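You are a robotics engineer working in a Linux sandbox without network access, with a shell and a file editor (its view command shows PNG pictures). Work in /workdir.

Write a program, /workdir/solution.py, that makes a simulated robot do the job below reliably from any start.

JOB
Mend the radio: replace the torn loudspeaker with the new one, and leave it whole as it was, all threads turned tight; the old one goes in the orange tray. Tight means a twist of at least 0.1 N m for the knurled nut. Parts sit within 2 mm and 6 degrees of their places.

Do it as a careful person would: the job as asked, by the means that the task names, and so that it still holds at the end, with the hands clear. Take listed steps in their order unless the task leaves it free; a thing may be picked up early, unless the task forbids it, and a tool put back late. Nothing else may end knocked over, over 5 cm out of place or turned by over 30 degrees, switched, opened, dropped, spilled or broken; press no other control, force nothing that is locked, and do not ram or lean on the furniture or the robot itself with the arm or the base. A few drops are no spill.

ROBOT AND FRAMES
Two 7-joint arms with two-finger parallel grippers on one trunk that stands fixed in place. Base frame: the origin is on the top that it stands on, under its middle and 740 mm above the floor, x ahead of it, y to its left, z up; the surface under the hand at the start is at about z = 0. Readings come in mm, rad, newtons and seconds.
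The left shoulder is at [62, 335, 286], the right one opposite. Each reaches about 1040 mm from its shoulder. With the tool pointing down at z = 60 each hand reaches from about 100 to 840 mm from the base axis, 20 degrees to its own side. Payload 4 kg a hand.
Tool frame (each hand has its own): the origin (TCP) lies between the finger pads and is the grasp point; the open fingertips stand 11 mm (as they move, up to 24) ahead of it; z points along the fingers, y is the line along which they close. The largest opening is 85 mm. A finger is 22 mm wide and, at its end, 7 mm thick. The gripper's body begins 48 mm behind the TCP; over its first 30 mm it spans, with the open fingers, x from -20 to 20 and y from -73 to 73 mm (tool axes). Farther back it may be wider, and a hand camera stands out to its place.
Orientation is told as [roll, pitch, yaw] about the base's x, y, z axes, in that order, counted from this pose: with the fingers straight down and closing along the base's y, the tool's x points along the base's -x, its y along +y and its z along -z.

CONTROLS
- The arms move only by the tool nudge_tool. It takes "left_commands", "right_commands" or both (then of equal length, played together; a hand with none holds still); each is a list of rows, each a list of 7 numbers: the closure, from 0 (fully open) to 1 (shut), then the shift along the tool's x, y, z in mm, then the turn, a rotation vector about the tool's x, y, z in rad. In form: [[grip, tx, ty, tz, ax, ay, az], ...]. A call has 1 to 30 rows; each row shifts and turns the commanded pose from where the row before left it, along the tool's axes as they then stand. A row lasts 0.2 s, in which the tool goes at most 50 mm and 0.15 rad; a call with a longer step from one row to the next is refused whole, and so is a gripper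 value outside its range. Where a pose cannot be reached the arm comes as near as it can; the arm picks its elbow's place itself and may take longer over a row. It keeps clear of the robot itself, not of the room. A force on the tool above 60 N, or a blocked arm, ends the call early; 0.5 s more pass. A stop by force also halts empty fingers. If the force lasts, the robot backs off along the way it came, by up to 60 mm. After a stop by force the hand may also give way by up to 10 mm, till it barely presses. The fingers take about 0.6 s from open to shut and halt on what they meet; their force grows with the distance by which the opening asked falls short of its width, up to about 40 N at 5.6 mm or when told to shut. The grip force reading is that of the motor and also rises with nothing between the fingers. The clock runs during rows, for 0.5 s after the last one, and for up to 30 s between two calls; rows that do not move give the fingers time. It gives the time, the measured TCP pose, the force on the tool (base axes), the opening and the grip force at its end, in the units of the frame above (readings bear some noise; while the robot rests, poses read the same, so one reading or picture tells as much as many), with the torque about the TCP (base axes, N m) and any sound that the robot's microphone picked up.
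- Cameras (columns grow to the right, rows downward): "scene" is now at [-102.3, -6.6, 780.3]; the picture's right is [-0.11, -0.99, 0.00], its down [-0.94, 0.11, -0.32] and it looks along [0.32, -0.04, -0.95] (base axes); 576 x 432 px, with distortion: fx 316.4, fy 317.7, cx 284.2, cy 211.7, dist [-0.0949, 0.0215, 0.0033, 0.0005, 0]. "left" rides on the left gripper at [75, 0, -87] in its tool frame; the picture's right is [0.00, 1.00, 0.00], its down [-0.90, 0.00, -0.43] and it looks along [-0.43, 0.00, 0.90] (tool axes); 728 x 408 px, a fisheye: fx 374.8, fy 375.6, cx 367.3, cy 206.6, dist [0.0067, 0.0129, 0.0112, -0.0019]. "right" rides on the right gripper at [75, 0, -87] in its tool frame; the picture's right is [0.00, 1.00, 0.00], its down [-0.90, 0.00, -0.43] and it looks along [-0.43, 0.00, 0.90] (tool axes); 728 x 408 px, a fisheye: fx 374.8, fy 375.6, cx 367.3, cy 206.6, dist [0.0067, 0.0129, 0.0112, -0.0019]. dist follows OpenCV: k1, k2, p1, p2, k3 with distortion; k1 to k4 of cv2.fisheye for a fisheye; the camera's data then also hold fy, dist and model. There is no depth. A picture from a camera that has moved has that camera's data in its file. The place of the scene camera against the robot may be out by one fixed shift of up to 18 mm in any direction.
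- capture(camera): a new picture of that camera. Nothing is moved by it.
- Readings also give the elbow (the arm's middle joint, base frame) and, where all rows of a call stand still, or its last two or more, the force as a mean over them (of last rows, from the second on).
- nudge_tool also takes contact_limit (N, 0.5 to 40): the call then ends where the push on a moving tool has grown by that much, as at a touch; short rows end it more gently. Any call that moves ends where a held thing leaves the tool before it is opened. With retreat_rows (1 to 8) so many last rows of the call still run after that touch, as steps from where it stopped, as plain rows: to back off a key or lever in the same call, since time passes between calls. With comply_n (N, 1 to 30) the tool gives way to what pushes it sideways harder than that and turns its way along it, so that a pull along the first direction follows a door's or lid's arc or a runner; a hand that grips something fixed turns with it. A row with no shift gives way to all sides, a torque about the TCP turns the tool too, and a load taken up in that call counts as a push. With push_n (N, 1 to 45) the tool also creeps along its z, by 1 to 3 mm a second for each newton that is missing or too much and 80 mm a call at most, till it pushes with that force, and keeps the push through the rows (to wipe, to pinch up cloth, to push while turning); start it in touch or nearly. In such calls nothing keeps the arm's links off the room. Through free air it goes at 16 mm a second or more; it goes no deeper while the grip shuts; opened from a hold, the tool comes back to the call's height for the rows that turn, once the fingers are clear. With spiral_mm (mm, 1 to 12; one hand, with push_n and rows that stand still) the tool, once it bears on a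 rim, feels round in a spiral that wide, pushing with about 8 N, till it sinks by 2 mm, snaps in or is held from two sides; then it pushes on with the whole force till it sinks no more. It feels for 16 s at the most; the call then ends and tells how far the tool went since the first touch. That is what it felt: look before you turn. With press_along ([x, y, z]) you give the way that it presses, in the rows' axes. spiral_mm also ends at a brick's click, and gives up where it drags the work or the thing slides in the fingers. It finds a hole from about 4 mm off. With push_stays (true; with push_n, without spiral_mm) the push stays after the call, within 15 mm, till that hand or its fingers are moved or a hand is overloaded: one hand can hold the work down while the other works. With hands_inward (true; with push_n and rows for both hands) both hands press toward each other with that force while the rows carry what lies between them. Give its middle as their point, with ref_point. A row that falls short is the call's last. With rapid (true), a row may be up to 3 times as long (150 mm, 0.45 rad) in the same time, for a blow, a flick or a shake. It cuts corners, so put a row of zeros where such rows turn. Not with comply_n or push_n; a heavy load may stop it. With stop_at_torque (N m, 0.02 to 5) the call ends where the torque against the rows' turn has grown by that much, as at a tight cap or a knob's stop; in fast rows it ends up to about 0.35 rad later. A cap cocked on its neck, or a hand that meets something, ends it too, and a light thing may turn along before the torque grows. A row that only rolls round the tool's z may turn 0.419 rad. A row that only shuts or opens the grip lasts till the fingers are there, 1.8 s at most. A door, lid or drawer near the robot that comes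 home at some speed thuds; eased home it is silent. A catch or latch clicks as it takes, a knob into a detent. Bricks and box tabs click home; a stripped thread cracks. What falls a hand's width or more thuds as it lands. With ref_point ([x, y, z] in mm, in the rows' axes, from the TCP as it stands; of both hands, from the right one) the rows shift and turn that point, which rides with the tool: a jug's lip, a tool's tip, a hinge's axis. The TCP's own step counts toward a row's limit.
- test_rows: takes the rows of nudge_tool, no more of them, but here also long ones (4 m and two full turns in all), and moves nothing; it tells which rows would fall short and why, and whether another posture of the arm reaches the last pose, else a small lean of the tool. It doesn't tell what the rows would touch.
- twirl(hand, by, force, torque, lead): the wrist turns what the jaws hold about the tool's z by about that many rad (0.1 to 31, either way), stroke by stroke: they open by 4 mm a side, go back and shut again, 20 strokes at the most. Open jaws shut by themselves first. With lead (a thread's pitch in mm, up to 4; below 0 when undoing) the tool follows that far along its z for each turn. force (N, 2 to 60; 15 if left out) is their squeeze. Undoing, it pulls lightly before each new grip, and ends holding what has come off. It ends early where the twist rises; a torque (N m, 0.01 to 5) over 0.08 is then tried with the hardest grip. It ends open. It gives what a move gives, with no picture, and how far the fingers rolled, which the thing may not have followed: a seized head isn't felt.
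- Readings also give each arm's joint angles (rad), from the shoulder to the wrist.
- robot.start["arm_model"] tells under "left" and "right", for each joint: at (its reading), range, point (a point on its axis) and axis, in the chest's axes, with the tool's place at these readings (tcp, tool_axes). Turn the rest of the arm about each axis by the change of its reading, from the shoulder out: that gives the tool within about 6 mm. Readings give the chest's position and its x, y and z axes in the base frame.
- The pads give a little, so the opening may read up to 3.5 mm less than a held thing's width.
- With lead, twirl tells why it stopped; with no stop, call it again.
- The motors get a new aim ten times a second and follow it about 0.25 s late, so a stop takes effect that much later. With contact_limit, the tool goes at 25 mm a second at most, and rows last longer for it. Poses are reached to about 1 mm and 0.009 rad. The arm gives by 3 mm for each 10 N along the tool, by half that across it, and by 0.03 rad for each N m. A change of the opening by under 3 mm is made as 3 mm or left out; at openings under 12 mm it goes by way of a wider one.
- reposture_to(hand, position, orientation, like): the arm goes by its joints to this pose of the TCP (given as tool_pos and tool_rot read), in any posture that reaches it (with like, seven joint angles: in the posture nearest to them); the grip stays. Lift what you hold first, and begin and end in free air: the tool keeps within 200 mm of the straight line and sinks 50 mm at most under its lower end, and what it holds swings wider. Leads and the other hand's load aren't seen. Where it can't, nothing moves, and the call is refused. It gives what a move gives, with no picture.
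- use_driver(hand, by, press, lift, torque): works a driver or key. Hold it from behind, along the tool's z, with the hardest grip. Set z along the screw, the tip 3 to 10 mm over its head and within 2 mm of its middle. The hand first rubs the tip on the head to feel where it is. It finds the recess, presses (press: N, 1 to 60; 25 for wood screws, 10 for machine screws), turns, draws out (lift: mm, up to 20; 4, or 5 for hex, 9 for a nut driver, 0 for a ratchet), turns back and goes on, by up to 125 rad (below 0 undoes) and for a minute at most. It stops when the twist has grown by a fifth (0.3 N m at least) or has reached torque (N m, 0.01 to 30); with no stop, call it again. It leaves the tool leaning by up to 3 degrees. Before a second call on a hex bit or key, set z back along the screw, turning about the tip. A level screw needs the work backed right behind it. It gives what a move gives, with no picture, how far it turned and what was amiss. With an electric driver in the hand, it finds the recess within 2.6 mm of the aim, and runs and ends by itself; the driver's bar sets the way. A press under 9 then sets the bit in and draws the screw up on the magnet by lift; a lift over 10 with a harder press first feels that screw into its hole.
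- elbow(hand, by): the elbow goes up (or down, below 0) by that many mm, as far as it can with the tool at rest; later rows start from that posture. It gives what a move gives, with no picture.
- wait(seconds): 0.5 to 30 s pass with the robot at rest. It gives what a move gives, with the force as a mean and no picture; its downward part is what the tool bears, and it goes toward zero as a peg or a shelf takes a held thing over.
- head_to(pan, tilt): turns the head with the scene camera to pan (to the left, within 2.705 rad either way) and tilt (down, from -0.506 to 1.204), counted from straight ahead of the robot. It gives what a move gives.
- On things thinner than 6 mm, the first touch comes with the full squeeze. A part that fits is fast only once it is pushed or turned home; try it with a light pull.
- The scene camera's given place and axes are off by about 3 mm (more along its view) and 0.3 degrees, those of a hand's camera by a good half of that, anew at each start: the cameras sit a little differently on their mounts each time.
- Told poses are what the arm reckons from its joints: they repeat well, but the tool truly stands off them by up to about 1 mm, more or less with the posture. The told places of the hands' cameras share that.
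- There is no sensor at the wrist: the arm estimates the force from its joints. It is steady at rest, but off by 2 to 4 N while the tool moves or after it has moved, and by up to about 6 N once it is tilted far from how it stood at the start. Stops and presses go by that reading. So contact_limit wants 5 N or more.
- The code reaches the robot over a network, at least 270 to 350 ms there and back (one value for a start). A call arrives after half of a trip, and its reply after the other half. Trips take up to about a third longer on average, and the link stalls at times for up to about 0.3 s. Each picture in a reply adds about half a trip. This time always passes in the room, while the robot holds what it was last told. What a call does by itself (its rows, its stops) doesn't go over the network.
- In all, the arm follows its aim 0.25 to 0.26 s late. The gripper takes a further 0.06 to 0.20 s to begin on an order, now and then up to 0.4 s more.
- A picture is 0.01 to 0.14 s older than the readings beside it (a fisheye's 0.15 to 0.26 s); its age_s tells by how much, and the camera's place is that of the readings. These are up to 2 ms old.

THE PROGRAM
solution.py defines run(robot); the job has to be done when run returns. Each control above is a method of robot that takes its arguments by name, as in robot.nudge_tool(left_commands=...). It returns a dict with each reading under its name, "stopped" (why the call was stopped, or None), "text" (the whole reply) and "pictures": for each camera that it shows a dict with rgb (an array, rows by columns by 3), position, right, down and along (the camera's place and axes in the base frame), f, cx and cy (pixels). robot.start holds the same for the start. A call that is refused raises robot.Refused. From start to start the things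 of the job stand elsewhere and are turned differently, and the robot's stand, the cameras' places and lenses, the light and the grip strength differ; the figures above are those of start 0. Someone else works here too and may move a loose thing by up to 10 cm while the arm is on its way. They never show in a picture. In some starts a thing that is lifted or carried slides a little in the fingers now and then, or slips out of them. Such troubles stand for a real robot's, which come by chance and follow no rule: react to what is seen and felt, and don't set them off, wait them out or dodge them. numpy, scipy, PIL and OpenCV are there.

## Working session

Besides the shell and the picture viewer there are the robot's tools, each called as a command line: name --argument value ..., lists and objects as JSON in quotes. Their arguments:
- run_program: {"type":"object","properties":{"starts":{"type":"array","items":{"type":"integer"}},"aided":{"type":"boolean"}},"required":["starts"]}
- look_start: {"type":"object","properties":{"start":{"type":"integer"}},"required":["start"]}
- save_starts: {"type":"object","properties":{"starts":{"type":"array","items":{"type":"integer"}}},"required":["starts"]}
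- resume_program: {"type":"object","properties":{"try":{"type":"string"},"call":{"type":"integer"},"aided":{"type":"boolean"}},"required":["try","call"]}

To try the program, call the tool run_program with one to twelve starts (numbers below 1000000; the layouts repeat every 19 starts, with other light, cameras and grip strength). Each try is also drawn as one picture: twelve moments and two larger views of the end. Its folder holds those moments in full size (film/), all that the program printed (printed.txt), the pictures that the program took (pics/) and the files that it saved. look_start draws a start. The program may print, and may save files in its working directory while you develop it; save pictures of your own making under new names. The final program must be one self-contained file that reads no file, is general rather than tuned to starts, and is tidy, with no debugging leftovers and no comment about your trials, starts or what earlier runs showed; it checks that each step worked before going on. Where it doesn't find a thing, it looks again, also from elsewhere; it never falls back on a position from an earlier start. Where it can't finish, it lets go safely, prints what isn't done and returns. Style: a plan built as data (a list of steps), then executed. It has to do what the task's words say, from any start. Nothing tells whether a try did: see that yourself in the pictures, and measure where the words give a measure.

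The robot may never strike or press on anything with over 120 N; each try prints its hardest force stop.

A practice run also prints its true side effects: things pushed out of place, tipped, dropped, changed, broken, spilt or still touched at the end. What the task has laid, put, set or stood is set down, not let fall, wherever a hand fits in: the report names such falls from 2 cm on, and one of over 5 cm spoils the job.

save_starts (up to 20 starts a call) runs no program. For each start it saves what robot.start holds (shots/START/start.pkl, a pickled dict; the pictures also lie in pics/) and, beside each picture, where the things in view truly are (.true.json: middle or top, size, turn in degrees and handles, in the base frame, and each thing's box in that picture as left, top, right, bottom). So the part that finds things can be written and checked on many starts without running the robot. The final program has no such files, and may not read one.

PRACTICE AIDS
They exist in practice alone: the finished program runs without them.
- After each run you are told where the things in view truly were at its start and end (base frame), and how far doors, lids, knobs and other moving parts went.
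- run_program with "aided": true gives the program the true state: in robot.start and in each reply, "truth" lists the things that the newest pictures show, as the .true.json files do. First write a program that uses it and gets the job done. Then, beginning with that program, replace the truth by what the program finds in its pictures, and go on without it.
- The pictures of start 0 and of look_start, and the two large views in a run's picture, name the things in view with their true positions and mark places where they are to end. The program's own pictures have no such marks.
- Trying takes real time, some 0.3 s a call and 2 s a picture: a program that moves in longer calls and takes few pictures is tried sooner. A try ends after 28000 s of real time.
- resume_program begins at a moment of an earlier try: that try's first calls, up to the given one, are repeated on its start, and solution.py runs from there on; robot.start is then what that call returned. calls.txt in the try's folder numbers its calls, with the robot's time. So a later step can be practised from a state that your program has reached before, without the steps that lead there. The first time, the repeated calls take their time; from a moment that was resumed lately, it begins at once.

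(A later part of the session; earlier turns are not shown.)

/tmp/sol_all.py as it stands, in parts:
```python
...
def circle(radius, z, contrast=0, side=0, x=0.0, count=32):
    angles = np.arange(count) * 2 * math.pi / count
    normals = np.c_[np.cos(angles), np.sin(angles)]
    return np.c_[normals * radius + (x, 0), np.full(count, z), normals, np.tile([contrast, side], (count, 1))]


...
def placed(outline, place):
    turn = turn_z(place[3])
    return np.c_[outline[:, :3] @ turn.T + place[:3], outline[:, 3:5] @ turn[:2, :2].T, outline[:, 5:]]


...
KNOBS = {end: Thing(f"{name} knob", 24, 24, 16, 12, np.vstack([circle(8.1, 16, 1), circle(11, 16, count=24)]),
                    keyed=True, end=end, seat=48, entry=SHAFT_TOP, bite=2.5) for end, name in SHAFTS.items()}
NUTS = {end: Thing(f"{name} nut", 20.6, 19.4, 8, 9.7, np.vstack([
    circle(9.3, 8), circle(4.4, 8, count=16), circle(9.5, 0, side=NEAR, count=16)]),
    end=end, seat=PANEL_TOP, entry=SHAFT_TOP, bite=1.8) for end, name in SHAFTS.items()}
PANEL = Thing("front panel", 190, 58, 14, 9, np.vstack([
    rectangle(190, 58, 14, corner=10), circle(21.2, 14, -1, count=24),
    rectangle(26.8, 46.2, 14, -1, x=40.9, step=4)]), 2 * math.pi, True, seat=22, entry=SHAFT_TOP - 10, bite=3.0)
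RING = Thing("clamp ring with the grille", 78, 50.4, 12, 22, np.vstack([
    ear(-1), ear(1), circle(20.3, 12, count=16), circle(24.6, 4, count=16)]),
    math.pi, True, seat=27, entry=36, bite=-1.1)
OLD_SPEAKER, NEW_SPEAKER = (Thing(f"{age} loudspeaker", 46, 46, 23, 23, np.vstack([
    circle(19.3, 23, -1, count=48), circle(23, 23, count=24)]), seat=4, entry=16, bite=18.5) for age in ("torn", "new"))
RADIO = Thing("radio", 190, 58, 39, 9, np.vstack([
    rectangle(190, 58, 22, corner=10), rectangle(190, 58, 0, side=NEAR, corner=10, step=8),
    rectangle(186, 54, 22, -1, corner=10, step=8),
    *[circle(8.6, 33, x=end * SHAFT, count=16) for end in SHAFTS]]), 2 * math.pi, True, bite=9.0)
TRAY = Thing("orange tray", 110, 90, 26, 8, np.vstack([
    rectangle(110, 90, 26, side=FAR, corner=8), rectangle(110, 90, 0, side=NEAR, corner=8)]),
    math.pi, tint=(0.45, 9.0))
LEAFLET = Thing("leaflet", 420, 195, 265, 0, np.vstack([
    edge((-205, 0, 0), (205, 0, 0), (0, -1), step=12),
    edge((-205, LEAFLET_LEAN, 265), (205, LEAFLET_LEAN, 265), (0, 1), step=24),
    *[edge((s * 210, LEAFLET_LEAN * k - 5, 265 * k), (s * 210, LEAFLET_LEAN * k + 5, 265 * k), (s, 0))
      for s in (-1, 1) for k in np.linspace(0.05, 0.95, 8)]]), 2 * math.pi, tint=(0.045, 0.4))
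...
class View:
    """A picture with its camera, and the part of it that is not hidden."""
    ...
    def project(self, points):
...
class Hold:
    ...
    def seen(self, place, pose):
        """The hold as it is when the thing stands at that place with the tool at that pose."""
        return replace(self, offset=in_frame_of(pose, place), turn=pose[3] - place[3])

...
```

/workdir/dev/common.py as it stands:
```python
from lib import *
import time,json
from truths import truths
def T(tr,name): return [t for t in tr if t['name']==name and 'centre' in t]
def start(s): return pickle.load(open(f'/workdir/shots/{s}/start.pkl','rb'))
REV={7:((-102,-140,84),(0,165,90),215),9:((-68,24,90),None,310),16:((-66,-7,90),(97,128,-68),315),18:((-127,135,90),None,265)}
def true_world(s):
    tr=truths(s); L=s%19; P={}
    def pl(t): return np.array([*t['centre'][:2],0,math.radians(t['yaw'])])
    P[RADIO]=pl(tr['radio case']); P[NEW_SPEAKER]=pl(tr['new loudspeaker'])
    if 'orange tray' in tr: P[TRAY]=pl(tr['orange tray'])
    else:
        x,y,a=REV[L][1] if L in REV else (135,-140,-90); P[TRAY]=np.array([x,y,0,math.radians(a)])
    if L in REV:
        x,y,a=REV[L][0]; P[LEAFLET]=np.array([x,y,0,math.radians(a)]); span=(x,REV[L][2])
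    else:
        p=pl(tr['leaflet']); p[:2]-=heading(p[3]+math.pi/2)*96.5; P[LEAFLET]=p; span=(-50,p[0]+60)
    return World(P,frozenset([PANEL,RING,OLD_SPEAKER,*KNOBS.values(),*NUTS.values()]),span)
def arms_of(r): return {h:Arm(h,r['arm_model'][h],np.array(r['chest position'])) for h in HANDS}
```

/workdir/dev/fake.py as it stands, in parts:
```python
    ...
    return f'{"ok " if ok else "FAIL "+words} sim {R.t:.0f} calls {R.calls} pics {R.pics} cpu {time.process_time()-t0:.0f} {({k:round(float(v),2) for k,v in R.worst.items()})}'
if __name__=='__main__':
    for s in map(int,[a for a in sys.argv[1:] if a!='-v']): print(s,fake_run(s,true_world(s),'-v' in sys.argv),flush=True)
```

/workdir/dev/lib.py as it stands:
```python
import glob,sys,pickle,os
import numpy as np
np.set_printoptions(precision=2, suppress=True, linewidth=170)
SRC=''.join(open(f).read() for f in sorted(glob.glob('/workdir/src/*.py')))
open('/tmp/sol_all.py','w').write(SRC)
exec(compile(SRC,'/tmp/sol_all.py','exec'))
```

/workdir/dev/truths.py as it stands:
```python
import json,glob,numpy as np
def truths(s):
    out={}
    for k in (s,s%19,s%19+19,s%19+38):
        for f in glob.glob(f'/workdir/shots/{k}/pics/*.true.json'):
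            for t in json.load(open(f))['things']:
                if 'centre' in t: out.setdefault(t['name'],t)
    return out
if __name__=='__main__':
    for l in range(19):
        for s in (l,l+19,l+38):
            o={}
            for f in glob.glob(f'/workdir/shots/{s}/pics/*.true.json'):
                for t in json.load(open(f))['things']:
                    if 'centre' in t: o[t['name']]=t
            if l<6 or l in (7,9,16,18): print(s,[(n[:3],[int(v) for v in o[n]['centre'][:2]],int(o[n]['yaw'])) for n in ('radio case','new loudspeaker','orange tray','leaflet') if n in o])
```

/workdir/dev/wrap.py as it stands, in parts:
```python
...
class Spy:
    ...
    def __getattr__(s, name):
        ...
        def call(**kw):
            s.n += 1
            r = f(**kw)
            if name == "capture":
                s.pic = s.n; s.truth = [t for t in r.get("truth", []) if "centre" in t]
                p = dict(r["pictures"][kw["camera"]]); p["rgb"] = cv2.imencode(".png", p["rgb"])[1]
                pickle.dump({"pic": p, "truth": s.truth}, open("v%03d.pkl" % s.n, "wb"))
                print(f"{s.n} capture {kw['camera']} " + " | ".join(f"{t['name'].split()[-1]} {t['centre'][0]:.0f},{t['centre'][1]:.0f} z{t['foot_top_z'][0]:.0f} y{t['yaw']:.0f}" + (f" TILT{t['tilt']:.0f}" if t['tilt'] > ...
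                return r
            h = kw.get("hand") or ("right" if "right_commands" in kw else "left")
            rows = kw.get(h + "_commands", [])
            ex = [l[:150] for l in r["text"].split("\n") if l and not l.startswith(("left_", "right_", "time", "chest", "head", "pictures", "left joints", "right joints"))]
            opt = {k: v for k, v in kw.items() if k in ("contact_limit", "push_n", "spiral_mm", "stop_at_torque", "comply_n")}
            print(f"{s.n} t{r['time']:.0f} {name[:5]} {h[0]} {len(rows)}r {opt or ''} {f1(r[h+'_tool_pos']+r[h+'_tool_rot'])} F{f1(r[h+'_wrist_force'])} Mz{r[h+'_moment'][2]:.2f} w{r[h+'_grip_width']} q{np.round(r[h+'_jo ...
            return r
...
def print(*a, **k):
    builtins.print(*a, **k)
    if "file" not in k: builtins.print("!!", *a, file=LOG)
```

run_program --starts '[0,1,7,15]' --aided true

```text
start 0: the program ran to its end; ended at 713 s after 236 calls; force stops 0; side effects: pr torn is still touched; picture: runs/025_start0/film.png
truly, at the start (base frame, mm): radio case middle [195.0, -25.0, 29.0], turned -87.0 degrees; new loudspeaker middle [163.0, 142.0, 12.0], turned -171.0 degrees; speaker grille middle [195.0, -25.0, 34.0], turned -87.0 degrees; radio front panel middle [195.0, -25.0, 29.0], turned -87.0 degrees; knurled nut middle [191.0, 45.0, 40.0], turned -87.0 degrees; radio knob middle [191.0, 45.0, 56.0], turned -87.0 degrees; knurled nut middle [198.0, -95.0, 40.0], turned -87.0 degrees; radio knob middle [198.0, -95.0, 56.0], turned -87.0 degrees; orange tray top [80.0, -190.0, 4.0], turned -90.0 degrees; leaflet middle [351.0, 28.0, 133.0], turned -87.0 degrees; orange tray middle [80.0, -190.0, 13.0], turned -90.0 degrees
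truly, at the end (base frame, mm): radio case middle [197.0, -28.0, 29.0], turned -87.0 degrees; new loudspeaker middle [163.0, 142.0, 12.0], turned -171.0 degrees; clamp ring middle [-32.0, -120.0, 2.0], turned -90.0 degrees; speaker grille middle [-31.0, -120.0, 7.0], turned -90.0 degrees; radio front panel middle [194.0, -241.0, 7.0], turned -90.0 degrees; knurled nut middle [74.0, -107.0, 4.0], turned 91.0 degrees; radio knob middle [119.0, -75.0, 8.0], turned -105.0 degrees; knurled nut middle [60.0, 106.0, 4.0], turned -74.0 degrees; radio knob middle [120.0, 74.0, 8.0], turned -75.0 degrees; torn loudspeaker middle [72.0, -188.0, 56.0], turned 149.0 degrees; orange tray top [80.0, -190.0, 4.0], turned -90.0 degrees; orange tray middle [80.0, -190.0, 13.0], turned -90.0 degrees; leaflet middle [351.0, 28.0, 133.0], turned -87.0 degrees
While trying to lay the torn loudspeaker in the tray: the orange tray is not to be seen where it was.
While trying to lay the torn loudspeaker in the tray: the orange tray is not to be seen where it was.
While trying to lay the torn loudspeaker in the tray: the orange tray is not to be seen where it was.
While trying to lay the torn loudspeaker in the tray: the orange tray is not to be seen where it was.
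FAILED at 12 lay the torn loudspeaker in the tray call 236

start 1: the program ran to its end; ended at 942 s after 335 calls; force stops 0; side effects: none; picture: runs/025_start1/film.png
truly, at the start (base frame, mm): radio case middle [103.0, 25.0, 29.0], turned -85.0 degrees; new loudspeaker middle [106.0, 203.0, 12.0], turned -56.0 degrees; speaker grille middle [103.0, 25.0, 34.0], turned -85.0 degrees; radio front panel middle [103.0, 25.0, 29.0], turned -85.0 degrees; knurled nut middle [97.0, 95.0, 40.0], turned -85.0 degrees; radio knob middle [97.0, 95.0, 56.0], turned -85.0 degrees; knurled nut middle [109.0, -45.0, 40.0], turned -85.0 degrees; radio knob middle [109.0, -45.0, 56.0], turned -85.0 degrees; orange tray top [148.0, -211.0, 4.0], turned 174.0 degrees; leaflet middle [363.0, 12.0, 133.0], turned -80.0 degrees; orange tray middle [148.0, -211.0, 13.0], turned 174.0 degrees
truly, at the end (base frame, mm): radio case middle [197.0, -1.0, 29.0], turned -89.0 degrees; new loudspeaker middle [196.0, -1.0, 16.0], turned 80.0 degrees; clamp ring middle [198.0, 7.0, 33.0], turned -89.0 degrees; speaker grille middle [100.0, -89.0, 6.0], turned -105.0 degrees; radio front panel middle [9.0, -165.0, 7.0], turned -90.0 degrees; knurled nut middle [190.0, -136.0, 4.0], turned 91.0 degrees; radio knob middle [251.0, -136.0, 8.0], turned -130.0 degrees; knurled nut middle [144.0, 119.0, 4.0], turned -44.0 degrees; radio knob middle [196.0, 222.0, 8.0], turned -133.0 degrees; torn loudspeaker middle [146.0, -210.0, 16.0], turned -66.0 degrees; orange tray top [148.0, -211.0, 4.0], turned 174.0 degrees
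While trying to lay the torn loudspeaker in the tray: the orange tray is not to be seen where it was.
While trying to lay the torn loudspeaker in the tray: the orange tray is not to be seen where it was.
While trying to seat the new loudspeaker: the new loudspeaker has shifted in the fingers.
While trying to seat the new loudspeaker: the radio is not to be seen where it was.
While trying to put back the clamp ring with the grille: the clamp ring with the grille has shifted in the fingers.
While trying to put back the clamp ring with the grille: the clamp ring with the grille is not to be seen where it was.
While trying to put back the clamp ring with the grille: no hand can carry the clamp ring with the grille from where it is.
While trying to put back the clamp ring with the grille: no hand can carry the clamp ring with the grille from where it is.
FAILED at 14 put back the clamp ring with the grille call 335

start 7: the program ran to its end; ended at 739 s after 249 calls; force stops 0; side effects: pr torn is still touched; picture: runs/025_start7/film.png
truly, at the start (base frame, mm): radio case middle [107.0, -19.0, 29.0], turned 81.0 degrees; new loudspeaker middle [-2.0, -156.0, 12.0], turned 120.0 degrees; speaker grille middle [107.0, -19.0, 34.0], turned 81.0 degrees; radio front panel middle [107.0, -19.0, 29.0], turned 81.0 degrees; knurled nut middle [96.0, -88.0, 40.0], turned 81.0 degrees; radio knob middle [96.0, -88.0, 56.0], turned 81.0 degrees; knurled nut middle [119.0, 50.0, 40.0], turned 81.0 degrees; radio knob middle [119.0, 50.0, 56.0], turned 81.0 degrees; orange tray top [0.0, 166.0, 4.0], turned 81.0 degrees
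truly, at the end (base frame, mm): radio case middle [173.0, 0.0, 29.0], turned 90.0 degrees; new loudspeaker middle [-2.0, -156.0, 12.0], turned 120.0 degrees; clamp ring middle [79.0, -90.0, 2.0], turned 134.0 degrees; speaker grille middle [78.0, -90.0, 7.0], turned 133.0 degrees; radio front panel middle [108.0, 153.0, 7.0], turned 75.0 degrees; knurled nut middle [-102.0, 179.0, 4.0], turned 137.0 degrees; radio knob middle [-103.0, 120.0, 8.0], turned 15.0 degrees; knurled nut middle [108.0, -178.0, 4.0], turned 150.0 degrees; radio knob middle [168.0, -150.0, 8.0], turned 135.0 degrees; torn loudspeaker middle [-2.0, 167.0, 55.0], turned 96.0 degrees; orange tray top [0.0, 166.0, 4.0], turned 81.0 degrees; orange tray middle [0.0, 166.0, 13.0], turned 81.0 degrees; leaflet middle [-197.0, -120.0, 133.0], turned 84.0 degrees
While trying to lay the torn loudspeaker in the tray: the orange tray is not to be seen where it was.
While trying to lay the torn loudspeaker in the tray: the orange tray is not to be seen where it was.
While trying to lay the torn loudspeaker in the tray: the orange tray is not to be seen where it was.
While trying to lay the torn loudspeaker in the tray: the orange tray is not to be seen where it was.
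FAILED at 12 lay the torn loudspeaker in the tray call 249

start 15: the program ran to its end; ended at 763 s after 270 calls; force stops 0; side effects: pr speaker is still touched; picture: runs/025_start15/film.png
truly, at the start (base frame, mm): radio case middle [43.0, 162.0, 29.0], turned -84.0 degrees; new loudspeaker middle [195.0, 171.0, 12.0], turned 59.0 degrees; speaker grille middle [43.0, 162.0, 34.0], turned -84.0 degrees; radio front panel middle [43.0, 162.0, 29.0], turned -84.0 degrees; knurled nut middle [35.0, 232.0, 40.0], turned -84.0 degrees; radio knob middle [35.0, 232.0, 56.0], turned -84.0 degrees; knurled nut middle [51.0, 93.0, 40.0], turned -84.0 degrees; radio knob middle [51.0, 93.0, 56.0], turned -84.0 degrees; orange tray top [183.0, 58.0, 4.0], turned -6.0 degrees; leaflet middle [406.0, -8.0, 133.0], turned -89.0 degrees; orange tray middle [183.0, 58.0, 13.0], turned -6.0 degrees
truly, at the end (base frame, mm): radio case middle [263.0, -114.0, 29.0], turned -89.0 degrees; new loudspeaker middle [267.0, -16.0, 33.0], turned 93.0 degrees; clamp ring middle [268.0, -254.0, 2.0], turned -90.0 degrees; speaker grille middle [268.0, -255.0, 7.0], turned -90.0 degrees; radio front panel middle [162.0, -105.0, 7.0], turned -90.0 degrees; knurled nut middle [268.0, 135.0, 4.0], turned -1.0 degrees; radio knob middle [283.0, 60.0, 8.0], turned -105.0 degrees; knurled nut middle [89.0, 90.0, 4.0], turned 75.0 degrees; radio knob middle [327.0, -299.0, 8.0], turned -75.0 degrees; torn loudspeaker middle [183.0, 59.0, 16.0], turned -63.0 degrees; orange tray top [183.0, 58.0, 4.0], turned -6.0 degrees; orange tray middle [183.0, 58.0, 13.0], turned -6.0 degrees; leaflet middle [406.0, -8.0, 133.0], turned -89.0 degrees
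While trying to lay the torn loudspeaker in the tray: the orange tray is not to be seen where it was.
While trying to seat the new loudspeaker: the right hand did not get where it was sent.
While trying to seat the new loudspeaker: the radio is not to be seen where it was.
While trying to seat the new loudspeaker: the new loudspeaker finds no footing.
While trying to seat the new loudspeaker: the new loudspeaker finds no footing.
FAILED at 13 seat the new loudspeaker call 270
```

```bash
cd /workdir; cat > dev/lg.py <<'E'
import sys,re
"""lg.py run from to [kinds]: compact view of a log"""
run,a,b=sys.argv[1],int(sys.argv[2]),int(sys.argv[3]); only=sys.argv[4] if len(sys.argv)>4 else None
import glob; run=glob.glob(f'/workdir/runs/{run}*')[0]; n=0
for l in open(run+'/log.txt'):
    m=re.match(r'(\d+) ',l)
    if m: n=int(m.group(1))
    if not a<=n<=b: continue
    l=l.rstrip()
    if only=='s' and m and 'capture' not in l: continue
    l=re.sub(r"\[.stopped in row (\d+) \(\w+ hand\): the force on the tool changed by as much.*",r'TOUCH\1',l)
    l=re.sub(r" q\[[^\]]*\]",'',l); l=l.replace("{'contact_limit': ",'cl').replace('.0}','').replace('-0.00','0').replace('0.00','0').replace('nudge ','')
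    if 'capture' in l:
        l=re.sub(r' \| (nut|knob) [^|]*','',l) if only!='k' else l
    print(l[:200])
E
python3 dev/lg.py 025_start1/ 150 335
```

```text
Traceback (most recent call last):
  File "/workdir/dev/lg.py", line 5, in <module>
    for l in open(run+'/log.txt'):
             ~~~~^^^^^^^^^^^^^^^^
NotADirectoryError: [Errno 20] Not a directory: '/workdir/runs/025_start1/v040.pkl/log.txt'
```

```bash
cd /workdir; sed -i "s|run=glob.glob(f'/workdir/runs/{run}\*')\[0\]|run='/workdir/runs/'+run.replace('_','_start')|" dev/lg.py; python3 dev/lg.py 025_1 128 275
```

```text
128 t387 l 1r  [215.3 40.2 61.8 -0.22 -0.26 -1.53] F[1.4 0.9 9.4] Mz0.11 w0.0
129 t390 r 10r cl6 [198.5 -70.4 61.1 0.01 0 -1.03] F[-0.6 -0.3 0.8] Mz0.24 w26.9
130 t391 r 1r  [198.6 -70.5 62.3 -0.01 0 -1.04] F[-0.8 -0.6 0.4] Mz0.19 w26.9
131 t395 r 10r  [198.8 -70.5 62.7 -0.01 0 -1.03] F[-0.4 -1.5 0.7] Mz0.09 w28.1
132 t399 r 10r  [198.3 -70.5 62.1 -0.01 0 -1.04] F[-1.2 -0.6 1.5] Mz0.14 w28.9
133 t403 r 10r  [198.2 -70.6 62.0 -0.01 0 -1.04] F[-1.3 -0.5 -0.7] Mz0.16 w28.1
134 t407 r 10r  [198.4 -70.1 62.3 -0.01 0 -1.04] F[-1.8 0.1 0.4] Mz0.22 w28.1
135 t411 r 10r  [198.4 -70.8 62.2 -0.01 0 -1.04] F[-1.3 -0.5 -0.5] Mz0.08 w28.1
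136 t415 r 10r  [198.6 -70.3 62.8 -0.01 0 -1.04] F[-1.4 0.9 1.1] Mz0.18 w28.1
137 t419 r 10r  [198.4 -71.2 62.2 0 0 -1.04] F[-1.6 -0.8 1.2] Mz0.08 w28.1
138 t423 r 10r  [198.4 -70.4 62.8 -0.01 0 -1.04] F[-0.2 -0.6 0.4] Mz0.04 w28.1
139 t427 r 10r  [198.4 -70.4 62.2 -0.01 0 -1.04] F[-0.3 -1.0 -0.3] Mz0.21 w28.1
140 t431 r 10r  [198.7 -70.6 62.7 0 0 -1.04] F[-0.2 0.2 0.4] Mz0.10 w28.1
141 t435 r 10r  [198.5 -70.4 62.0 0 0 -1.04] F[-2.2 -0.1 0.0] Mz-0.01 w28.1
142 t440 r 10r  [198.4 -70.3 62.6 -0.01 0 -1.04] F[-1.7 0.6 0.5] Mz0.16 w28.1
143 t444 r 10r  [198.8 -70.4 62.1 0 0 -1.04] F[0.6 -0.5 0.3] Mz0.19 w28.1
144 t448 r 10r  [198.5 -70.6 62.2 -0.01 0 -1.04] F[-1.5 -0.9 0.4] Mz0.12 w28.1
145 t452 r 10r  [198.5 -70.7 62.4 -0.01 0 -1.04] F[-2.0 0.9 0.6] Mz0.07 w28.1
146 t456 r 10r  [198.4 -70.6 62.7 -0.01 0 -1.04] F[0.8 0.7 0.4] Mz0.05 w28.1
147 t460 r 10r  [198.1 -70.7 61.9 -0.01 0 -1.04] F[-1.4 -1.1 1.2] Mz0.09 w28.1
148 t464 r 10r  [198.8 -70.2 62.9 0 0 -1.04] F[-1.5 0.2 0.7] Mz0.19 w28.1
149 t468 r 10r  [198.0 -71.0 62.1 0 -0.01 -1.04] F[-0.7 -0.8 -0.4] Mz0.14 w28.1
150 t472 r 10r  [198.6 -70.3 61.9 0 0 -1.04] F[-1.8 0.3 0.1] Mz0.15 w28.1
151 t476 r 10r  [198.2 -70.9 61.9 -0.01 0 -1.04] F[0.1 -0.7 1.4] Mz0.04 w28.1
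152 t480 r 10r  [198.7 -71.0 62.0 0 0 -1.04] F[-0.3 -0.4 -0.1] Mz0.08 w28.1
153 t483 r 10r  [198.6 -71.0 62.8 -0.01 0 -1.04] F[-0.8 0.2 0.1] Mz0.12 w28.1
154 t487 r 10r  [198.7 -70.4 62.0 0 0 -1.04] F[0.0 0.0 0.0] Mz0 w27.7
155 t491 r 10r  [198.7 -70.8 62.1 -0.01 0 -1.04] F[-0.9 -0.5 -0.6] Mz0.09 w27.7
156 t495 r 10r  [198.5 -70.3 62.3 -0.01 0 -1.04] F[-1.9 -0.1 1.1] Mz0.10 w27.7
157 t499 r 10r  [198.3 -70.3 62.2 -0.01 0 -1.04] F[-0.1 -1.3 1.3] Mz0.24 w27.7
158 t503 r 10r  [198.2 -70.5 62.1 -0.01 0 -1.04] F[-0.7 -0.8 0.9] Mz-0.02 w27.7
159 t507 r 10r  [198.5 -70.6 62.8 -0.01 0 -1.04] F[-1.1 -1.0 0.2] Mz-0.06 w27.7
160 t508 r 1r  [198.1 -70.9 69.7 -0.01 0 -1.03] F[-1.6 -1.3 0.8] Mz-0.05 w27.7
161 t510 r 3r cl6 [198.7 -70.2 67.1 0 0.01 -1.03] F[-1.9 -1.2 1.5] Mz0.18 w27.7
162 t511 r 1r  [198.7 -70.3 67.2 0 0 -1.03] F[-1.9 -1.0 1.4] Mz0.15 w18.7
163 t514 r 10r cl16 [198.6 -70.6 96.8 0 0 -1.03] F[-1.7 -0.6 -0.3] Mz0 w18.7
164 t515 l 2r  [215.3 40.6 100.3 -0.22 -0.26 -1.53] F[1.8 -0.4 -0.7] Mz0.08 w0.0
165 t517 l 6r  [216.0 40.0 239.6 0 0 -1.56] F[2.7 -1.3 -1.1] Mz0.14 w30.0
166 t527 repos l 0r  [360.5 320.4 420.1 0 0 2.62] F[1.4 -1.4 -0.8] Mz0.22 w30.0
167 t530 r 10r  [144.5 120.0 64.7 0 0 -1.57] F[0.0 -0.5 1.6] Mz0.20 w18.7
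168 t534 r 14r cl6 [144.6 119.8 25.2 0 0 -1.57] F[-0.6 -0.2 0.6] Mz0.18 w18.7 TOUCH14
169 t535 r 1r  [144.7 120.0 25.1 0 0 -1.57] F[-0.5 0.1 0.0] Mz0.17 w31.2
170 t536 r 2r  [144.9 120.1 65.4 0 0 -1.57] F[-0.2 -1.0 0.2] Mz0.02 w31.2
== 10 lift off the front panel (after call 170, t 536)
171 t539 r 5r  [145.2 120.2 240.0 -0.01 0 -1.57] F[-0.8 -1.1 -1.4] Mz0.11 w31.2
172 t543 repos r 0r  [360.1 -320.1 420.1 0 0 -2.61] F[-0.6 -0.2 0.2] Mz-0.01 w31.2
173 t547 l 13r  [197.1 -0.8 93.1 0 0 1.59] F[0.8 -0.8 -1.3] Mz0.26 w69.8
174 capture left case 198,-1 z0 y-89 | loudspeaker 106,203 z0 y-56 | grille 197,-2 z28 y-89 | panel 198,-1 z22 y-89| knob 251,-136 z0 y-130| knob 196,222 z0 y-133 | tray 148,-211 z0 y174
    see radio r9 guess [197.4 -0.6 0.0 -1.56] -> [197.3 -2.0 0.0 -1.56] (-89.5) score 0.81 seen 0.81
175 t551 l 13r cl6 [197.1 -1.7 44.4 0 0 1.58] F[1.0 -0.8 -1.0] Mz0.38 w69.8
176 t553 l 1r  [197.4 -1.9 44.8 -0.01 0 1.58] F[1.1 0.4 1.8] Mz0.32 w58.1
177 t557 l 16r cl16 [197.5 -1.9 93.2 0 0 1.58] F[1.8 -1.8 -1.2] Mz0.15 w58.1
178 t561 l 15r  [10.2 -164.8 64.2 0.01 0 1.57] F[1.1 -0.2 -0.3] Mz0.15 w58.1
179 t565 l 15r cl6 [9.1 -165.1 22.9 0 0 1.57] F[1.0 -0.4 -1.8] Mz0.33 w58.1 TOUCH15
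180 t566 l 1r  [9.0 -164.5 22.8 -0.01 0 1.57] F[1.1 -1.0 -0.8] Mz0.30 w71.0
181 t567 l 1r  [9.4 -164.7 63.5 -0.01 0 1.57] F[1.6 -1.1 -1.0] Mz0.36 w71.0
== 11 lift out the clamp ring with the grille (after call 181, t 567)
182 t570 l 9r  [196.4 -1.1 90.2 0.01 -0.01 1.58] F[0.6 -0.5 0.2] Mz0.22 w62.8
183 capture left case 197,-1 z0 y-89 | loudspeaker 106,203 z0 y-56 | ring 197,-1 z27 y-89 | grille 197,-1 z28 y-89 | panel 9,-165 z0 y-90| knob 251,-136 z0 y-130| knob 196,222 z0 y-133 | tray 148,-211
    see radio r9 guess [197.3 -2.0 0.0 -1.56] -> [196.8 -1.7 0.0 -1.56] (-89.5) score 0.67 seen 0.78
184 t574 l 12r cl6 [196.8 -1.7 46.3 0 0 1.58] F[1.5 -0.5 -0.7] Mz0.31 w62.8
185 t576 l 1r  [196.8 -1.5 46.3 0 0 1.58] F[1.3 -0.2 -0.5] Mz0.28 w50.3
186 t580 l 12r cl16 [197.0 -1.9 90.1 0 0 1.58] F[1.5 -0.4 -1.2] Mz0.22 w50.3
187 t583 l 10r  [99.0 -89.3 59.3 0 0 1.30] F[1.3 -0.8 0.1] Mz0.40 w50.3
188 t586 l 14r cl6 [99.7 -89.9 21.8 -0.01 0 1.31] F[2.1 -0.6 0.9] Mz0.31 w50.3 TOUCH13
189 t588 l 7r cl6 [99.4 -90.3 21.7 0 0 1.31] F[2.4 -1.1 0.4] Mz0.32 w50.3 TOUCH5
190 t589 l 1r  [99.3 -90.3 21.6 0 -0.01 1.31] F[2.5 -1.3 -0.7] Mz0.34 w62.4
191 t590 l 1r  [99.7 -89.9 59.8 0 0 1.31] F[-0.3 -1.4 0.2] Mz0.34 w62.4
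== 12 lay the torn loudspeaker in the tray (after call 191, t 590)
192 t593 l 6r  [196.6 -1.8 110.7 0 0 1.58] F[1.1 -0.3 0.1] Mz0.24 w58.5
193 capture left case 197,-1 z0 y-89 | loudspeaker 106,203 z0 y-56 | ring 99,-90 z0 y-105 | grille 99,-90 z1 y-105 | panel 9,-165 z0 y-90| knob 251,-136 z0 y-130| knob 196,222 z0 y-133 | loudspeaker 1
    see radio r9 guess [196.8 -1.7 0.0 -1.56] -> [196.1 -2.5 0.0 -1.56] (-89.5) score 0.59 seen 0.77
194 t598 l 17r cl6 [196.5 -2.8 43.8 0 0 1.58] F[1.8 -0.1 0.4] Mz0.23 w58.5
195 t600 l 1r  [196.6 -2.8 44.4 0 0 1.58] F[1.5 0.1 3.0] Mz0.29 w46.0
196 t604 l 16r cl16 [196.4 -2.6 110.7 0 0 1.58] F[1.3 -1.4 -1.3] Mz0.21 w46.0
197 t607 l 11r  [149.7 -214.4 84.0 0 0 2.00] F[1.4 -0.8 -0.8] Mz0.13 w46.0
198 capture left case 197,-1 z0 y-89 | loudspeaker 106,203 z0 y-56 | ring 99,-90 z0 y-105 | grille 99,-90 z1 y-105 | panel 9,-165 z0 y-90| knob 251,-136 z0 y-130| knob 196,222 z0 y-133 | loudspeaker 1
    see orange tray r9 guess [149.3 -214.1 0.0 -0.09] -> [147.3 -210.7 0.0 -0.10] (-5.6) score 0.25 seen 0.61
    see orange tray r30 guess [149.3 -214.1 0.0 -0.09] -> [146.9 -213.9 0.0 -0.10] (-5.5) score 0.17 seen 0.61
    see orange tray r120 guess [149.3 -214.1 0.0 -0.09] -> [148.9 -208.9 0.0 -0.15] (-8.8) score 0.15 seen 0.66
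!! While trying to lay the torn loudspeaker in the tray: the orange tray is not to be seen where it was.
199 t611 l 5r  [263.4 -256.0 80.6 0 -0.01 2.10] F[1.0 -0.9 -0.1] Mz0.21 w46.0
200 t615 l 15r cl6 [264.6 -254.8 41.1 0 0 2.10] F[0.6 -0.3 1.3] Mz0.25 w46.0 TOUCH15
201 t616 l 1r  [264.7 -254.9 40.9 0 0 2.10] F[0.7 -0.7 0.5] Mz0.26 w58.5
202 t618 l 1r  [265.1 -254.3 79.5 0 0 2.10] F[0.9 -0.8 0.3] Mz0.18 w58.5
203 t623 l 16r  [331.3 277.9 241.4 0 0 2.10] F[0.6 -0.9 -1.0] Mz0.27 w30.4
204 t626 repos l 0r  [360.5 319.3 420.3 0 0 2.62] F[1.2 0.0 -1.0] Mz0.25 w30.4
205 t628 r 8r  [208.3 -214.0 165.0 0 -0.01 -3.14] F[0.0 -0.4 2.0] Mz0.09 w69.8
206 capture right case 197,-1 z0 y-89 | loudspeaker 106,203 z0 y-56 | ring 99,-90 z0 y-105 | grille 99,-90 z1 y-105 | panel 9,-165 z0 y-90| knob 251,-136 z0 y-130| knob 196,222 z0 y-133 | loudspeaker 
    see orange tray r9 guess [149.3 -214.1 0.0 -0.09] -> [138.7 -208.3 0.0 -0.10] (-5.7) score 0.43 seen 1.00
207 t630 r 2r  [208.4 -214.2 240.7 0 0.01 -3.14] F[-0.7 -0.3 0.8] Mz0.20 w30.0
208 t634 repos r 0r  [360.1 -320.5 419.8 0 0 -2.62] F[-1.4 -0.2 1.2] Mz-0.06 w30.0
209 t639 l 17r  [264.6 -255.4 81.8 0 0 -3.13] F[1.7 0.1 -0.2] Mz0.22 w58.5
210 capture left case 197,-1 z0 y-89 | loudspeaker 106,203 z0 y-56 | ring 99,-90 z0 y-105 | grille 99,-90 z1 y-105 | panel 9,-165 z0 y-90| knob 251,-136 z0 y-130| knob 196,222 z0 y-133 | loudspeaker 2
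    see torn loudspeaker r9 guess [264.4 -254.5 0.0 -1.04] -> [262.8 -254.3 0.0 -1.04] (-59.7) score 0.58 seen 1.00
211 t643 l 12r cl6 [262.9 -254.4 40.3 0.01 0 -3.13] F[1.8 -0.7 -1.0] Mz0.42 w58.5
212 t645 l 1r  [262.8 -254.1 40.1 0 0 -3.13] F[1.5 -0.8 -0.7] Mz0.26 w45.6
213 t648 l 10r cl16 [262.7 -254.6 80.5 0 0 -3.13] F[1.2 -1.2 -1.3] Mz0.15 w45.6
214 t650 l 6r  [139.1 -207.4 83.5 0.01 0 3.04] F[2.2 -0.1 -0.2] Mz0.21 w45.6
215 capture left case 197,-1 z0 y-89 | loudspeaker 106,203 z0 y-56 | ring 99,-90 z0 y-105 | grille 99,-90 z1 y-105 | panel 9,-165 z0 y-90| knob 251,-136 z0 y-130| knob 196,222 z0 y-133 | loudspeaker 1
    see orange tray r9 guess [138.7 -208.3 0.0 -0.10] -> [148.9 -211.5 0.0 -0.10] (-5.8) score 0.23 seen 0.53
    see orange tray r30 guess [138.7 -208.3 0.0 -0.10] -> [144.4 -211.0 0.0 -0.10] (-6.0) score 0.19 seen 0.62
    see orange tray r120 guess [138.7 -208.3 0.0 -0.10] -> [144.4 -211.0 0.0 -0.10] (-6.0) score 0.19 seen 0.62
!! While trying to lay the torn loudspeaker in the tray: the orange tray is not to be seen where it was.
216 t653 l 5r  [248.6 -239.8 79.6 0 0 3.14] F[1.7 0.4 -1.2] Mz0.19 w45.6
217 t657 l 14r cl6 [250.1 -240.8 40.0 0 0.01 3.14] F[1.6 0.1 0.5] Mz0.28 w45.6 TOUCH14
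218 t658 l 1r  [250.1 -240.7 39.9 0 0.01 3.14] F[1.8 0.0 0.1] Mz0.28 w57.3
219 t659 l 2r  [249.5 -240.1 80.2 0 0.01 3.14] F[0.7 -0.5 0.6] Mz0.13 w57.3
220 t663 l 16r  [329.5 280.6 238.7 0 0 3.14] F[0.7 0.2 -1.0] Mz0.28 w30.4
221 t666 repos l 0r  [360.2 319.9 419.9 0 0 2.62] F[1.3 -0.5 -1.2] Mz0.19 w30.4
222 t669 r 9r  [197.6 -208.3 165.7 0 0 3.14] F[-0.2 -1.8 1.3] Mz0.02 w69.8
223 capture right case 197,-1 z0 y-89 | loudspeaker 106,203 z0 y-56 | ring 99,-90 z0 y-105 | grille 99,-90 z1 y-105 | panel 9,-165 z0 y-90| knob 251,-136 z0 y-130| knob 196,222 z0 y-133 | loudspeaker 
    see orange tray r9 guess [138.7 -208.3 0.0 -0.10] -> [139.5 -208.6 0.0 -0.10] (-5.7) score 0.34 seen 1.00
    see orange tray r30 guess [138.7 -208.3 0.0 -0.10] -> [168.6 -211.5 0.0 -0.10] (-5.8) score 0.35 seen 0.87
    see orange tray r120 guess [138.7 -208.3 0.0 -0.10] -> [168.6 -211.5 0.0 -0.10] (-5.8) score 0.35 seen 0.87
224 t674 r 12r  [139.5 -148.6 164.4 0 0 -1.57] F[-0.9 -0.2 1.3] Mz0.21 w69.8
225 capture right case 197,-1 z0 y-89 | loudspeaker 106,203 z0 y-56 | ring 99,-90 z0 y-105 | grille 99,-90 z1 y-105 | panel 9,-165 z0 y-90| knob 251,-136 z0 y-130| knob 196,222 z0 y-133 | loudspeaker 
    see orange tray r9 guess [138.7 -208.3 0.0 -0.10] -> [147.7 -206.5 0.0 -0.10] (-6.0) score 0.36 seen 1.00
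226 t676 r 3r  [186.3 -181.8 239.6 0 0.01 -1.57] F[-1.4 0.1 0.0] Mz0.02 w30.0
227 t679 repos r 0r  [359.9 -320.5 419.6 0 0 -2.62] F[-1.4 -0.8 0.2] Mz0.11 w30.0
228 t686 l 25r  [248.8 -240.8 83.8 0 0 -0.79] F[1.2 0.5 -0.3] Mz0.08 w58.5
229 capture left case 197,-1 z0 y-89 | loudspeaker 106,203 z0 y-56 | ring 99,-90 z0 y-105 | grille 99,-90 z1 y-105 | panel 9,-165 z0 y-90| knob 251,-136 z0 y-130| knob 196,222 z0 y-133 | loudspeaker 2
    see torn loudspeaker r9 guess [250.1 -240.8 0.0 -1.05] -> [251.6 -241.2 0.0 -1.05] (-60.3) score 0.55 seen 1.00
230 t690 l 12r cl6 [250.7 -241.1 39.5 0 0 -0.79] F[1.9 0.6 0.2] Mz0.20 w58.5
231 t692 l 1r  [251.3 -241.0 40.3 0 0 -0.79] F[1.1 -0.1 2.3] Mz0.08 w46.0
232 t695 l 10r cl16 [250.9 -240.9 79.2 0 0 -0.79] F[1.0 0.2 -0.8] Mz0.07 w46.0
233 t697 l 5r  [147.4 -206.5 84.3 0 -0.01 -0.89] F[1.4 -0.2 -0.5] Mz0.13 w46.0
234 capture left case 197,-1 z0 y-89 | loudspeaker 106,203 z0 y-56 | ring 99,-90 z0 y-105 | grille 99,-90 z1 y-105 | panel 9,-165 z0 y-90| knob 251,-136 z0 y-130| knob 196,222 z0 y-133 | loudspeaker 1
    see orange tray r9 guess [147.7 -206.5 0.0 -0.10] -> [147.6 -210.7 0.0 -0.10] (-5.6) score 0.51 seen 0.67
235 t701 l 14r cl6 [146.5 -210.3 44.1 0 0 -0.89] F[0.2 0.0 1.2] Mz0.16 w46.0 TOUCH14
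236 t703 l 1r  [146.6 -210.3 44.0 0 0 -0.89] F[0.5 -0.3 0.6] Mz0.15 w58.5
237 t704 l 2r  [146.9 -210.2 83.8 0 0 -0.89] F[0.6 0.2 -0.2] Mz0.14 w58.5
== 13 seat the new loudspeaker (after call 237, t 704)
238 t706 l 4r  [146.2 -210.1 240.3 0 0 -0.89] F[1.8 -0.4 -1.2] Mz0.26 w30.4
239 t712 repos l 0r  [359.8 320.2 420.1 0 0 2.62] F[1.3 0.2 -1.1] Mz0.25 w30.4
240 t718 r 27r  [106.1 207.4 79.9 0 0 1.05] F[-0.7 -2.3 0.4] Mz0.06 w58.1
241 capture right case 197,-1 z0 y-89 | loudspeaker 106,203 z0 y-56 | ring 99,-90 z0 y-105 | grille 99,-90 z1 y-105 | panel 9,-165 z0 y-90| knob 251,-136 z0 y-130| knob 196,222 z0 y-133 | loudspeaker 
    see new loudspeaker r9 guess [106.6 206.6 0.0 0] -> [106.1 204.5 0.0 0] (0.0) score 0.61 seen 1.00
242 t722 r 11r cl6 [105.7 204.0 40.8 0 -0.01 1.05] F[-0.5 -1.6 0.2] Mz0.23 w58.1
243 t724 r 1r  [105.7 204.1 41.0 0 -0.01 1.05] F[-0.4 -2.2 2.8] Mz0.23 w45.6
244 t727 r 10r cl16 [106.4 203.9 80.5 0 -0.01 1.05] F[-1.2 -0.3 -1.2] Mz-0.09 w45.6
245 t732 r 21r  [195.2 -2.5 111.8 0 -0.01 -1.57] F[-1.0 -1.9 0.8] Mz0.18 w45.6
246 capture right case 197,-1 z0 y-89 | loudspeaker 195,-2 z70 y154 | ring 99,-90 z0 y-105 | grille 99,-90 z1 y-105 | panel 9,-165 z0 y-90| knob 251,-136 z0 y-130| knob 196,222 z0 y-133 | loudspeaker 
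    see new loudspeaker r6 guess [195.2 -3.1 70.8 -2.62] -> [194.7 -0.6 70.8 -2.62] (-149.8) score 0.52 seen 0.95
!! While trying to seat the new loudspeaker: the new loudspeaker has shifted in the fingers.
247 t735 r 8r  [99.2 75.9 81.2 0 0 -2.62] F[0.5 -0.5 0.3] Mz0.18 w45.6
248 t739 r 15r cl6 [100.9 75.1 41.3 0.01 0 -2.61] F[0.1 -1.1 1.8] Mz0.28 w45.6 TOUCH15
249 t740 r 1r  [100.9 75.1 41.3 0.01 0 -2.61] F[0.2 -0.8 1.2] Mz0.27 w57.3
250 t742 r 1r  [99.9 75.3 81.5 0 0 -2.61] F[-0.8 -0.1 1.0] Mz0.12 w57.3
251 t743 r 4r  [100.6 73.8 239.4 0 0 -2.62] F[-0.3 0.0 -1.0] Mz0.07 w30.4
252 t748 repos r 0r  [360.3 -319.8 420.1 0 0 -2.62] F[-1.0 0.2 0.3] Mz0.04 w30.4
253 t754 r 17r  [101.9 73.4 78.7 0 -0.01 -1.31] F[-1.5 0.0 0.0] Mz0.20 w58.5
254 capture right case 197,-1 z0 y-89 | loudspeaker 100,75 z0 y94 | ring 99,-90 z0 y-105 | grille 99,-90 z1 y-105 | panel 9,-165 z0 y-90| knob 251,-136 z0 y-130| knob 196,222 z0 y-133 | loudspeaker 14
    see new loudspeaker r9 guess [100.4 74.8 0.0 -3.66] -> [100.2 76.9 0.0 -3.66] (-209.9) score 0.61 seen 1.00
255 t758 r 11r cl6 [98.9 77.6 39.3 0 0.01 -1.30] F[-0.7 0.2 1.1] Mz0.14 w58.5
256 t760 r 1r  [98.8 77.5 39.5 -0.01 0.01 -1.30] F[-0.9 0.1 1.3] Mz0.13 w45.6
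257 t763 r 10r cl16 [99.2 77.7 80.9 -0.01 0.01 -1.30] F[-0.1 -0.8 -0.8] Mz-0.07 w45.6
258 t765 r 8r  [195.2 -2.5 110.6 0.01 -0.01 -1.57] F[0.0 1.3 -0.3] Mz0.21 w45.6
259 capture right case 197,-1 z0 y-89 | loudspeaker 195,-6 z71 y80 | ring 99,-90 z0 y-105 | grille 99,-90 z1 y-105 | panel 9,-165 z0 y-90| knob 251,-136 z0 y-130| knob 196,222 z0 y-133 | loudspeaker 1
    see new loudspeaker r6 guess [195.2 -3.5 71.1 -3.92] -> [195.6 -4.7 71.1 -3.92] (-224.8) score 0.41 seen 0.97
    see radio r9 guess [196.1 -2.5 0.0 -1.56] -> [196.6 -4.4 0.0 -1.56] (-89.5) score 0.36 seen 0.55
260 t768 r 5r  [196.2 -1.7 58.0 0 0 -1.56] F[-0.6 -0.6 1.3] Mz0.26 w45.6
261 t770 r 12r cl6 [196.2 -2.3 51.3 0 -0.01 -1.57] F[-1.4 -0.6 1.7] Mz0.19 w45.6 TOUCH8
262 t772 r 8r cl6 [196.3 -2.2 51.2 0 0 -1.56] F[-1.1 -0.3 0.5] Mz0.20 w45.6 TOUCH5
263 t774 r 3r  [196.2 -1.8 110.9 0 0 -1.56] F[0.1 -1.2 -0.2] Mz0.01 w45.6
264 t775 r 1r  [196.5 -3.0 111.1 0 0 -1.56] F[0.3 -0.9 -0.1] Mz0.03 w45.6
265 capture right case 197,-1 z0 y-89 | loudspeaker 196,-6 z71 y80 | ring 99,-90 z0 y-105 | grille 99,-90 z1 y-105 | panel 9,-165 z0 y-90| knob 251,-136 z0 y-130| knob 196,222 z0 y-133 | loudspeaker 1
    see new loudspeaker r6 guess [196.9 -5.2 71.6 -3.92] -> [196.2 -4.0 71.6 -3.92] (-224.8) score 0.48 seen 0.92
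    see radio r9 guess [196.6 -4.4 0.0 -1.56] -> [197.0 -4.2 0.0 -1.56] (-89.4) score 0.52 seen 0.56
266 t778 r 5r  [196.7 -3.2 58.0 0 -0.01 -1.56] F[0.5 -0.6 0.6] Mz0.24 w45.6
267 t780 r 12r cl6 [198.4 -2.8 51.5 0.01 0 -1.57] F[-0.7 -0.4 2.1] Mz0.18 w45.6 TOUCH8
268 t782 r 8r cl6 [196.9 -2.9 51.4 0 0 -1.56] F[-1.0 -0.5 3.0] Mz0.22 w45.6 TOUCH5
269 t783 r 3r  [196.4 -3.5 110.5 0 0 -1.56] F[-1.1 -0.3 -0.5] Mz0.04 w45.6
270 t784 r 1r  [197.5 -3.3 110.1 0 0 -1.56] F[-1.3 -0.2 -0.5] Mz-0.03 w45.6
271 capture right case 197,-1 z0 y-89 | loudspeaker 197,-6 z70 y80 | ring 99,-90 z0 y-105 | grille 99,-90 z1 y-105 | panel 9,-165 z0 y-90| knob 251,-136 z0 y-130| knob 196,222 z0 y-133 | loudspeaker 1
    see new loudspeaker r6 guess [197.2 -4.3 70.6 -3.92] -> [197.0 -5.2 70.6 -3.92] (-224.8) score 0.43 seen 0.92
    see radio r9 guess [197.0 -4.2 0.0 -1.56] -> [196.8 -8.6 0.0 -1.56] (-89.5) score 0.32 seen 0.58
    see radio r30 guess [197.0 -4.2 0.0 -1.56] -> [196.8 -8.6 0.0 -1.56] (-89.5) score 0.32 seen 0.58
    see radio r120 guess [197.0 -4.2 0.0 -1.56] -> [197.0 -30.9 0.0 -4.70] (-269.6) score 0.19 seen 0.60
!! While trying to seat the new loudspeaker: the radio is not to be seen where it was.
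272 t790 r 7r  [114.8 61.9 79.9 0 0.01 -1.57] F[-0.9 -1.0 -0.8] Mz0.21 w45.6
273 t794 r 15r cl6 [114.6 62.0 39.8 0 0 -1.56] F[0.3 -1.0 1.9] Mz0.14 w45.6 TOUCH14
274 t795 r 1r  [114.6 62.0 39.8 0 0 -1.56] F[0.3 -0.6 1.4] Mz0.14 w57.3
275 t796 r 1r  [115.2 61.6 79.1 0 0 -1.57] F[0.0 -0.7 0.6] Mz-0.04 w57.3
```

```bash
cd /workdir/dev; cat > sh.py <<'E'
from common import *
THINGS = {t.name: t for t in [*KNOBS.values(), *NUTS.values(), PANEL, RING, OLD_SPEAKER, NEW_SPEAKER, RADIO, TRAY, LEAFLET]}
TN={'radio':'radio case','front panel':'radio front panel','clamp ring with the grille':'clamp ring','torn loudspeaker':'torn loudspeaker','new loudspeaker':'new loudspeaker','orange tray':'orange tray','leaflet':'leaflet',
    'volume knob':'radio knob','tuning knob':'radio knob','volume nut':'knurled nut','tuning nut':'knurled nut'}
def rundir(run): return '/workdir/runs/'+run.replace('_','_start')
def matches(run):
    f=open(rundir(run)+'/matches.pkl','rb'); out=[]
    while True:
        try: out.append(pickle.load(f))
        except EOFError: return out
def load(run,n):
    d=pickle.load(open(rundir(run)+'/v%03d.pkl'%n,'rb')); p=dict(d['pic']); p['rgb']=cv2.imdecode(p['rgb'],1); return p,d['truth']
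def view_of(run,m):
    p,tr=load(run,m[0]); v=View(p,m[6]-np.array(p['position'])); v.clear=cv2.imdecode(m[7],0); return v,tr
def true_place(tr,name,near):
    ts=[t for t in tr if t['name']==TN[name]]
    if not ts: return None
    t=min(ts,key=lambda t:math.dist(t['centre'][:2],near[:2])); return np.array([*t['centre'][:2],t['foot_top_z'][0],math.radians(t['yaw'])])
def draw(v,items,k=2,mask=True,gain=None):
    im=v.rgb.copy(); im*=gain or 230/np.percentile(im,99)
    if mask: im[v.clear==0]*=0.6
    im=cv2.resize(np.clip(im,0,255).astype(np.uint8),None,fx=k,fy=k,interpolation=cv2.INTER_CUBIC)
    for pts,c in items:
        for u in v.project(pts[:,:3]): cv2.circle(im,tuple(np.round(((u+0.5)*k-0.5)*8).astype(int).tolist()),9,c,-1,cv2.LINE_AA,3)
    return im[:,:,::-1]
if __name__=='__main__':
    run=sys.argv[1]; ims=[]
    for a in sys.argv[2:]:
        if '_' in a: run=a; continue
        ms=[m for m in matches(run) if m[0]==int(a)]; seen=set(); items=[]
        for m in ms:
            if m[1] in seen: continue
            seen.add(m[1]); v,tr=view_of(run,m); items.append((placed(m[2],m[8]),(0,255,0)))
        ims.append(draw(v,items,2 if len(sys.argv)<5 else 1))
    if len(ims)>2:
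        ims+=[ims[0]*0]*(len(ims)%2); ims=[np.hstack(ims[i:i+2]) for i in range(0,len(ims),2)]
    cv2.imwrite('/tmp/o.png',np.vstack(ims))
E
python3 sh.py 025_1 259 198
```

```text
(no output)
```

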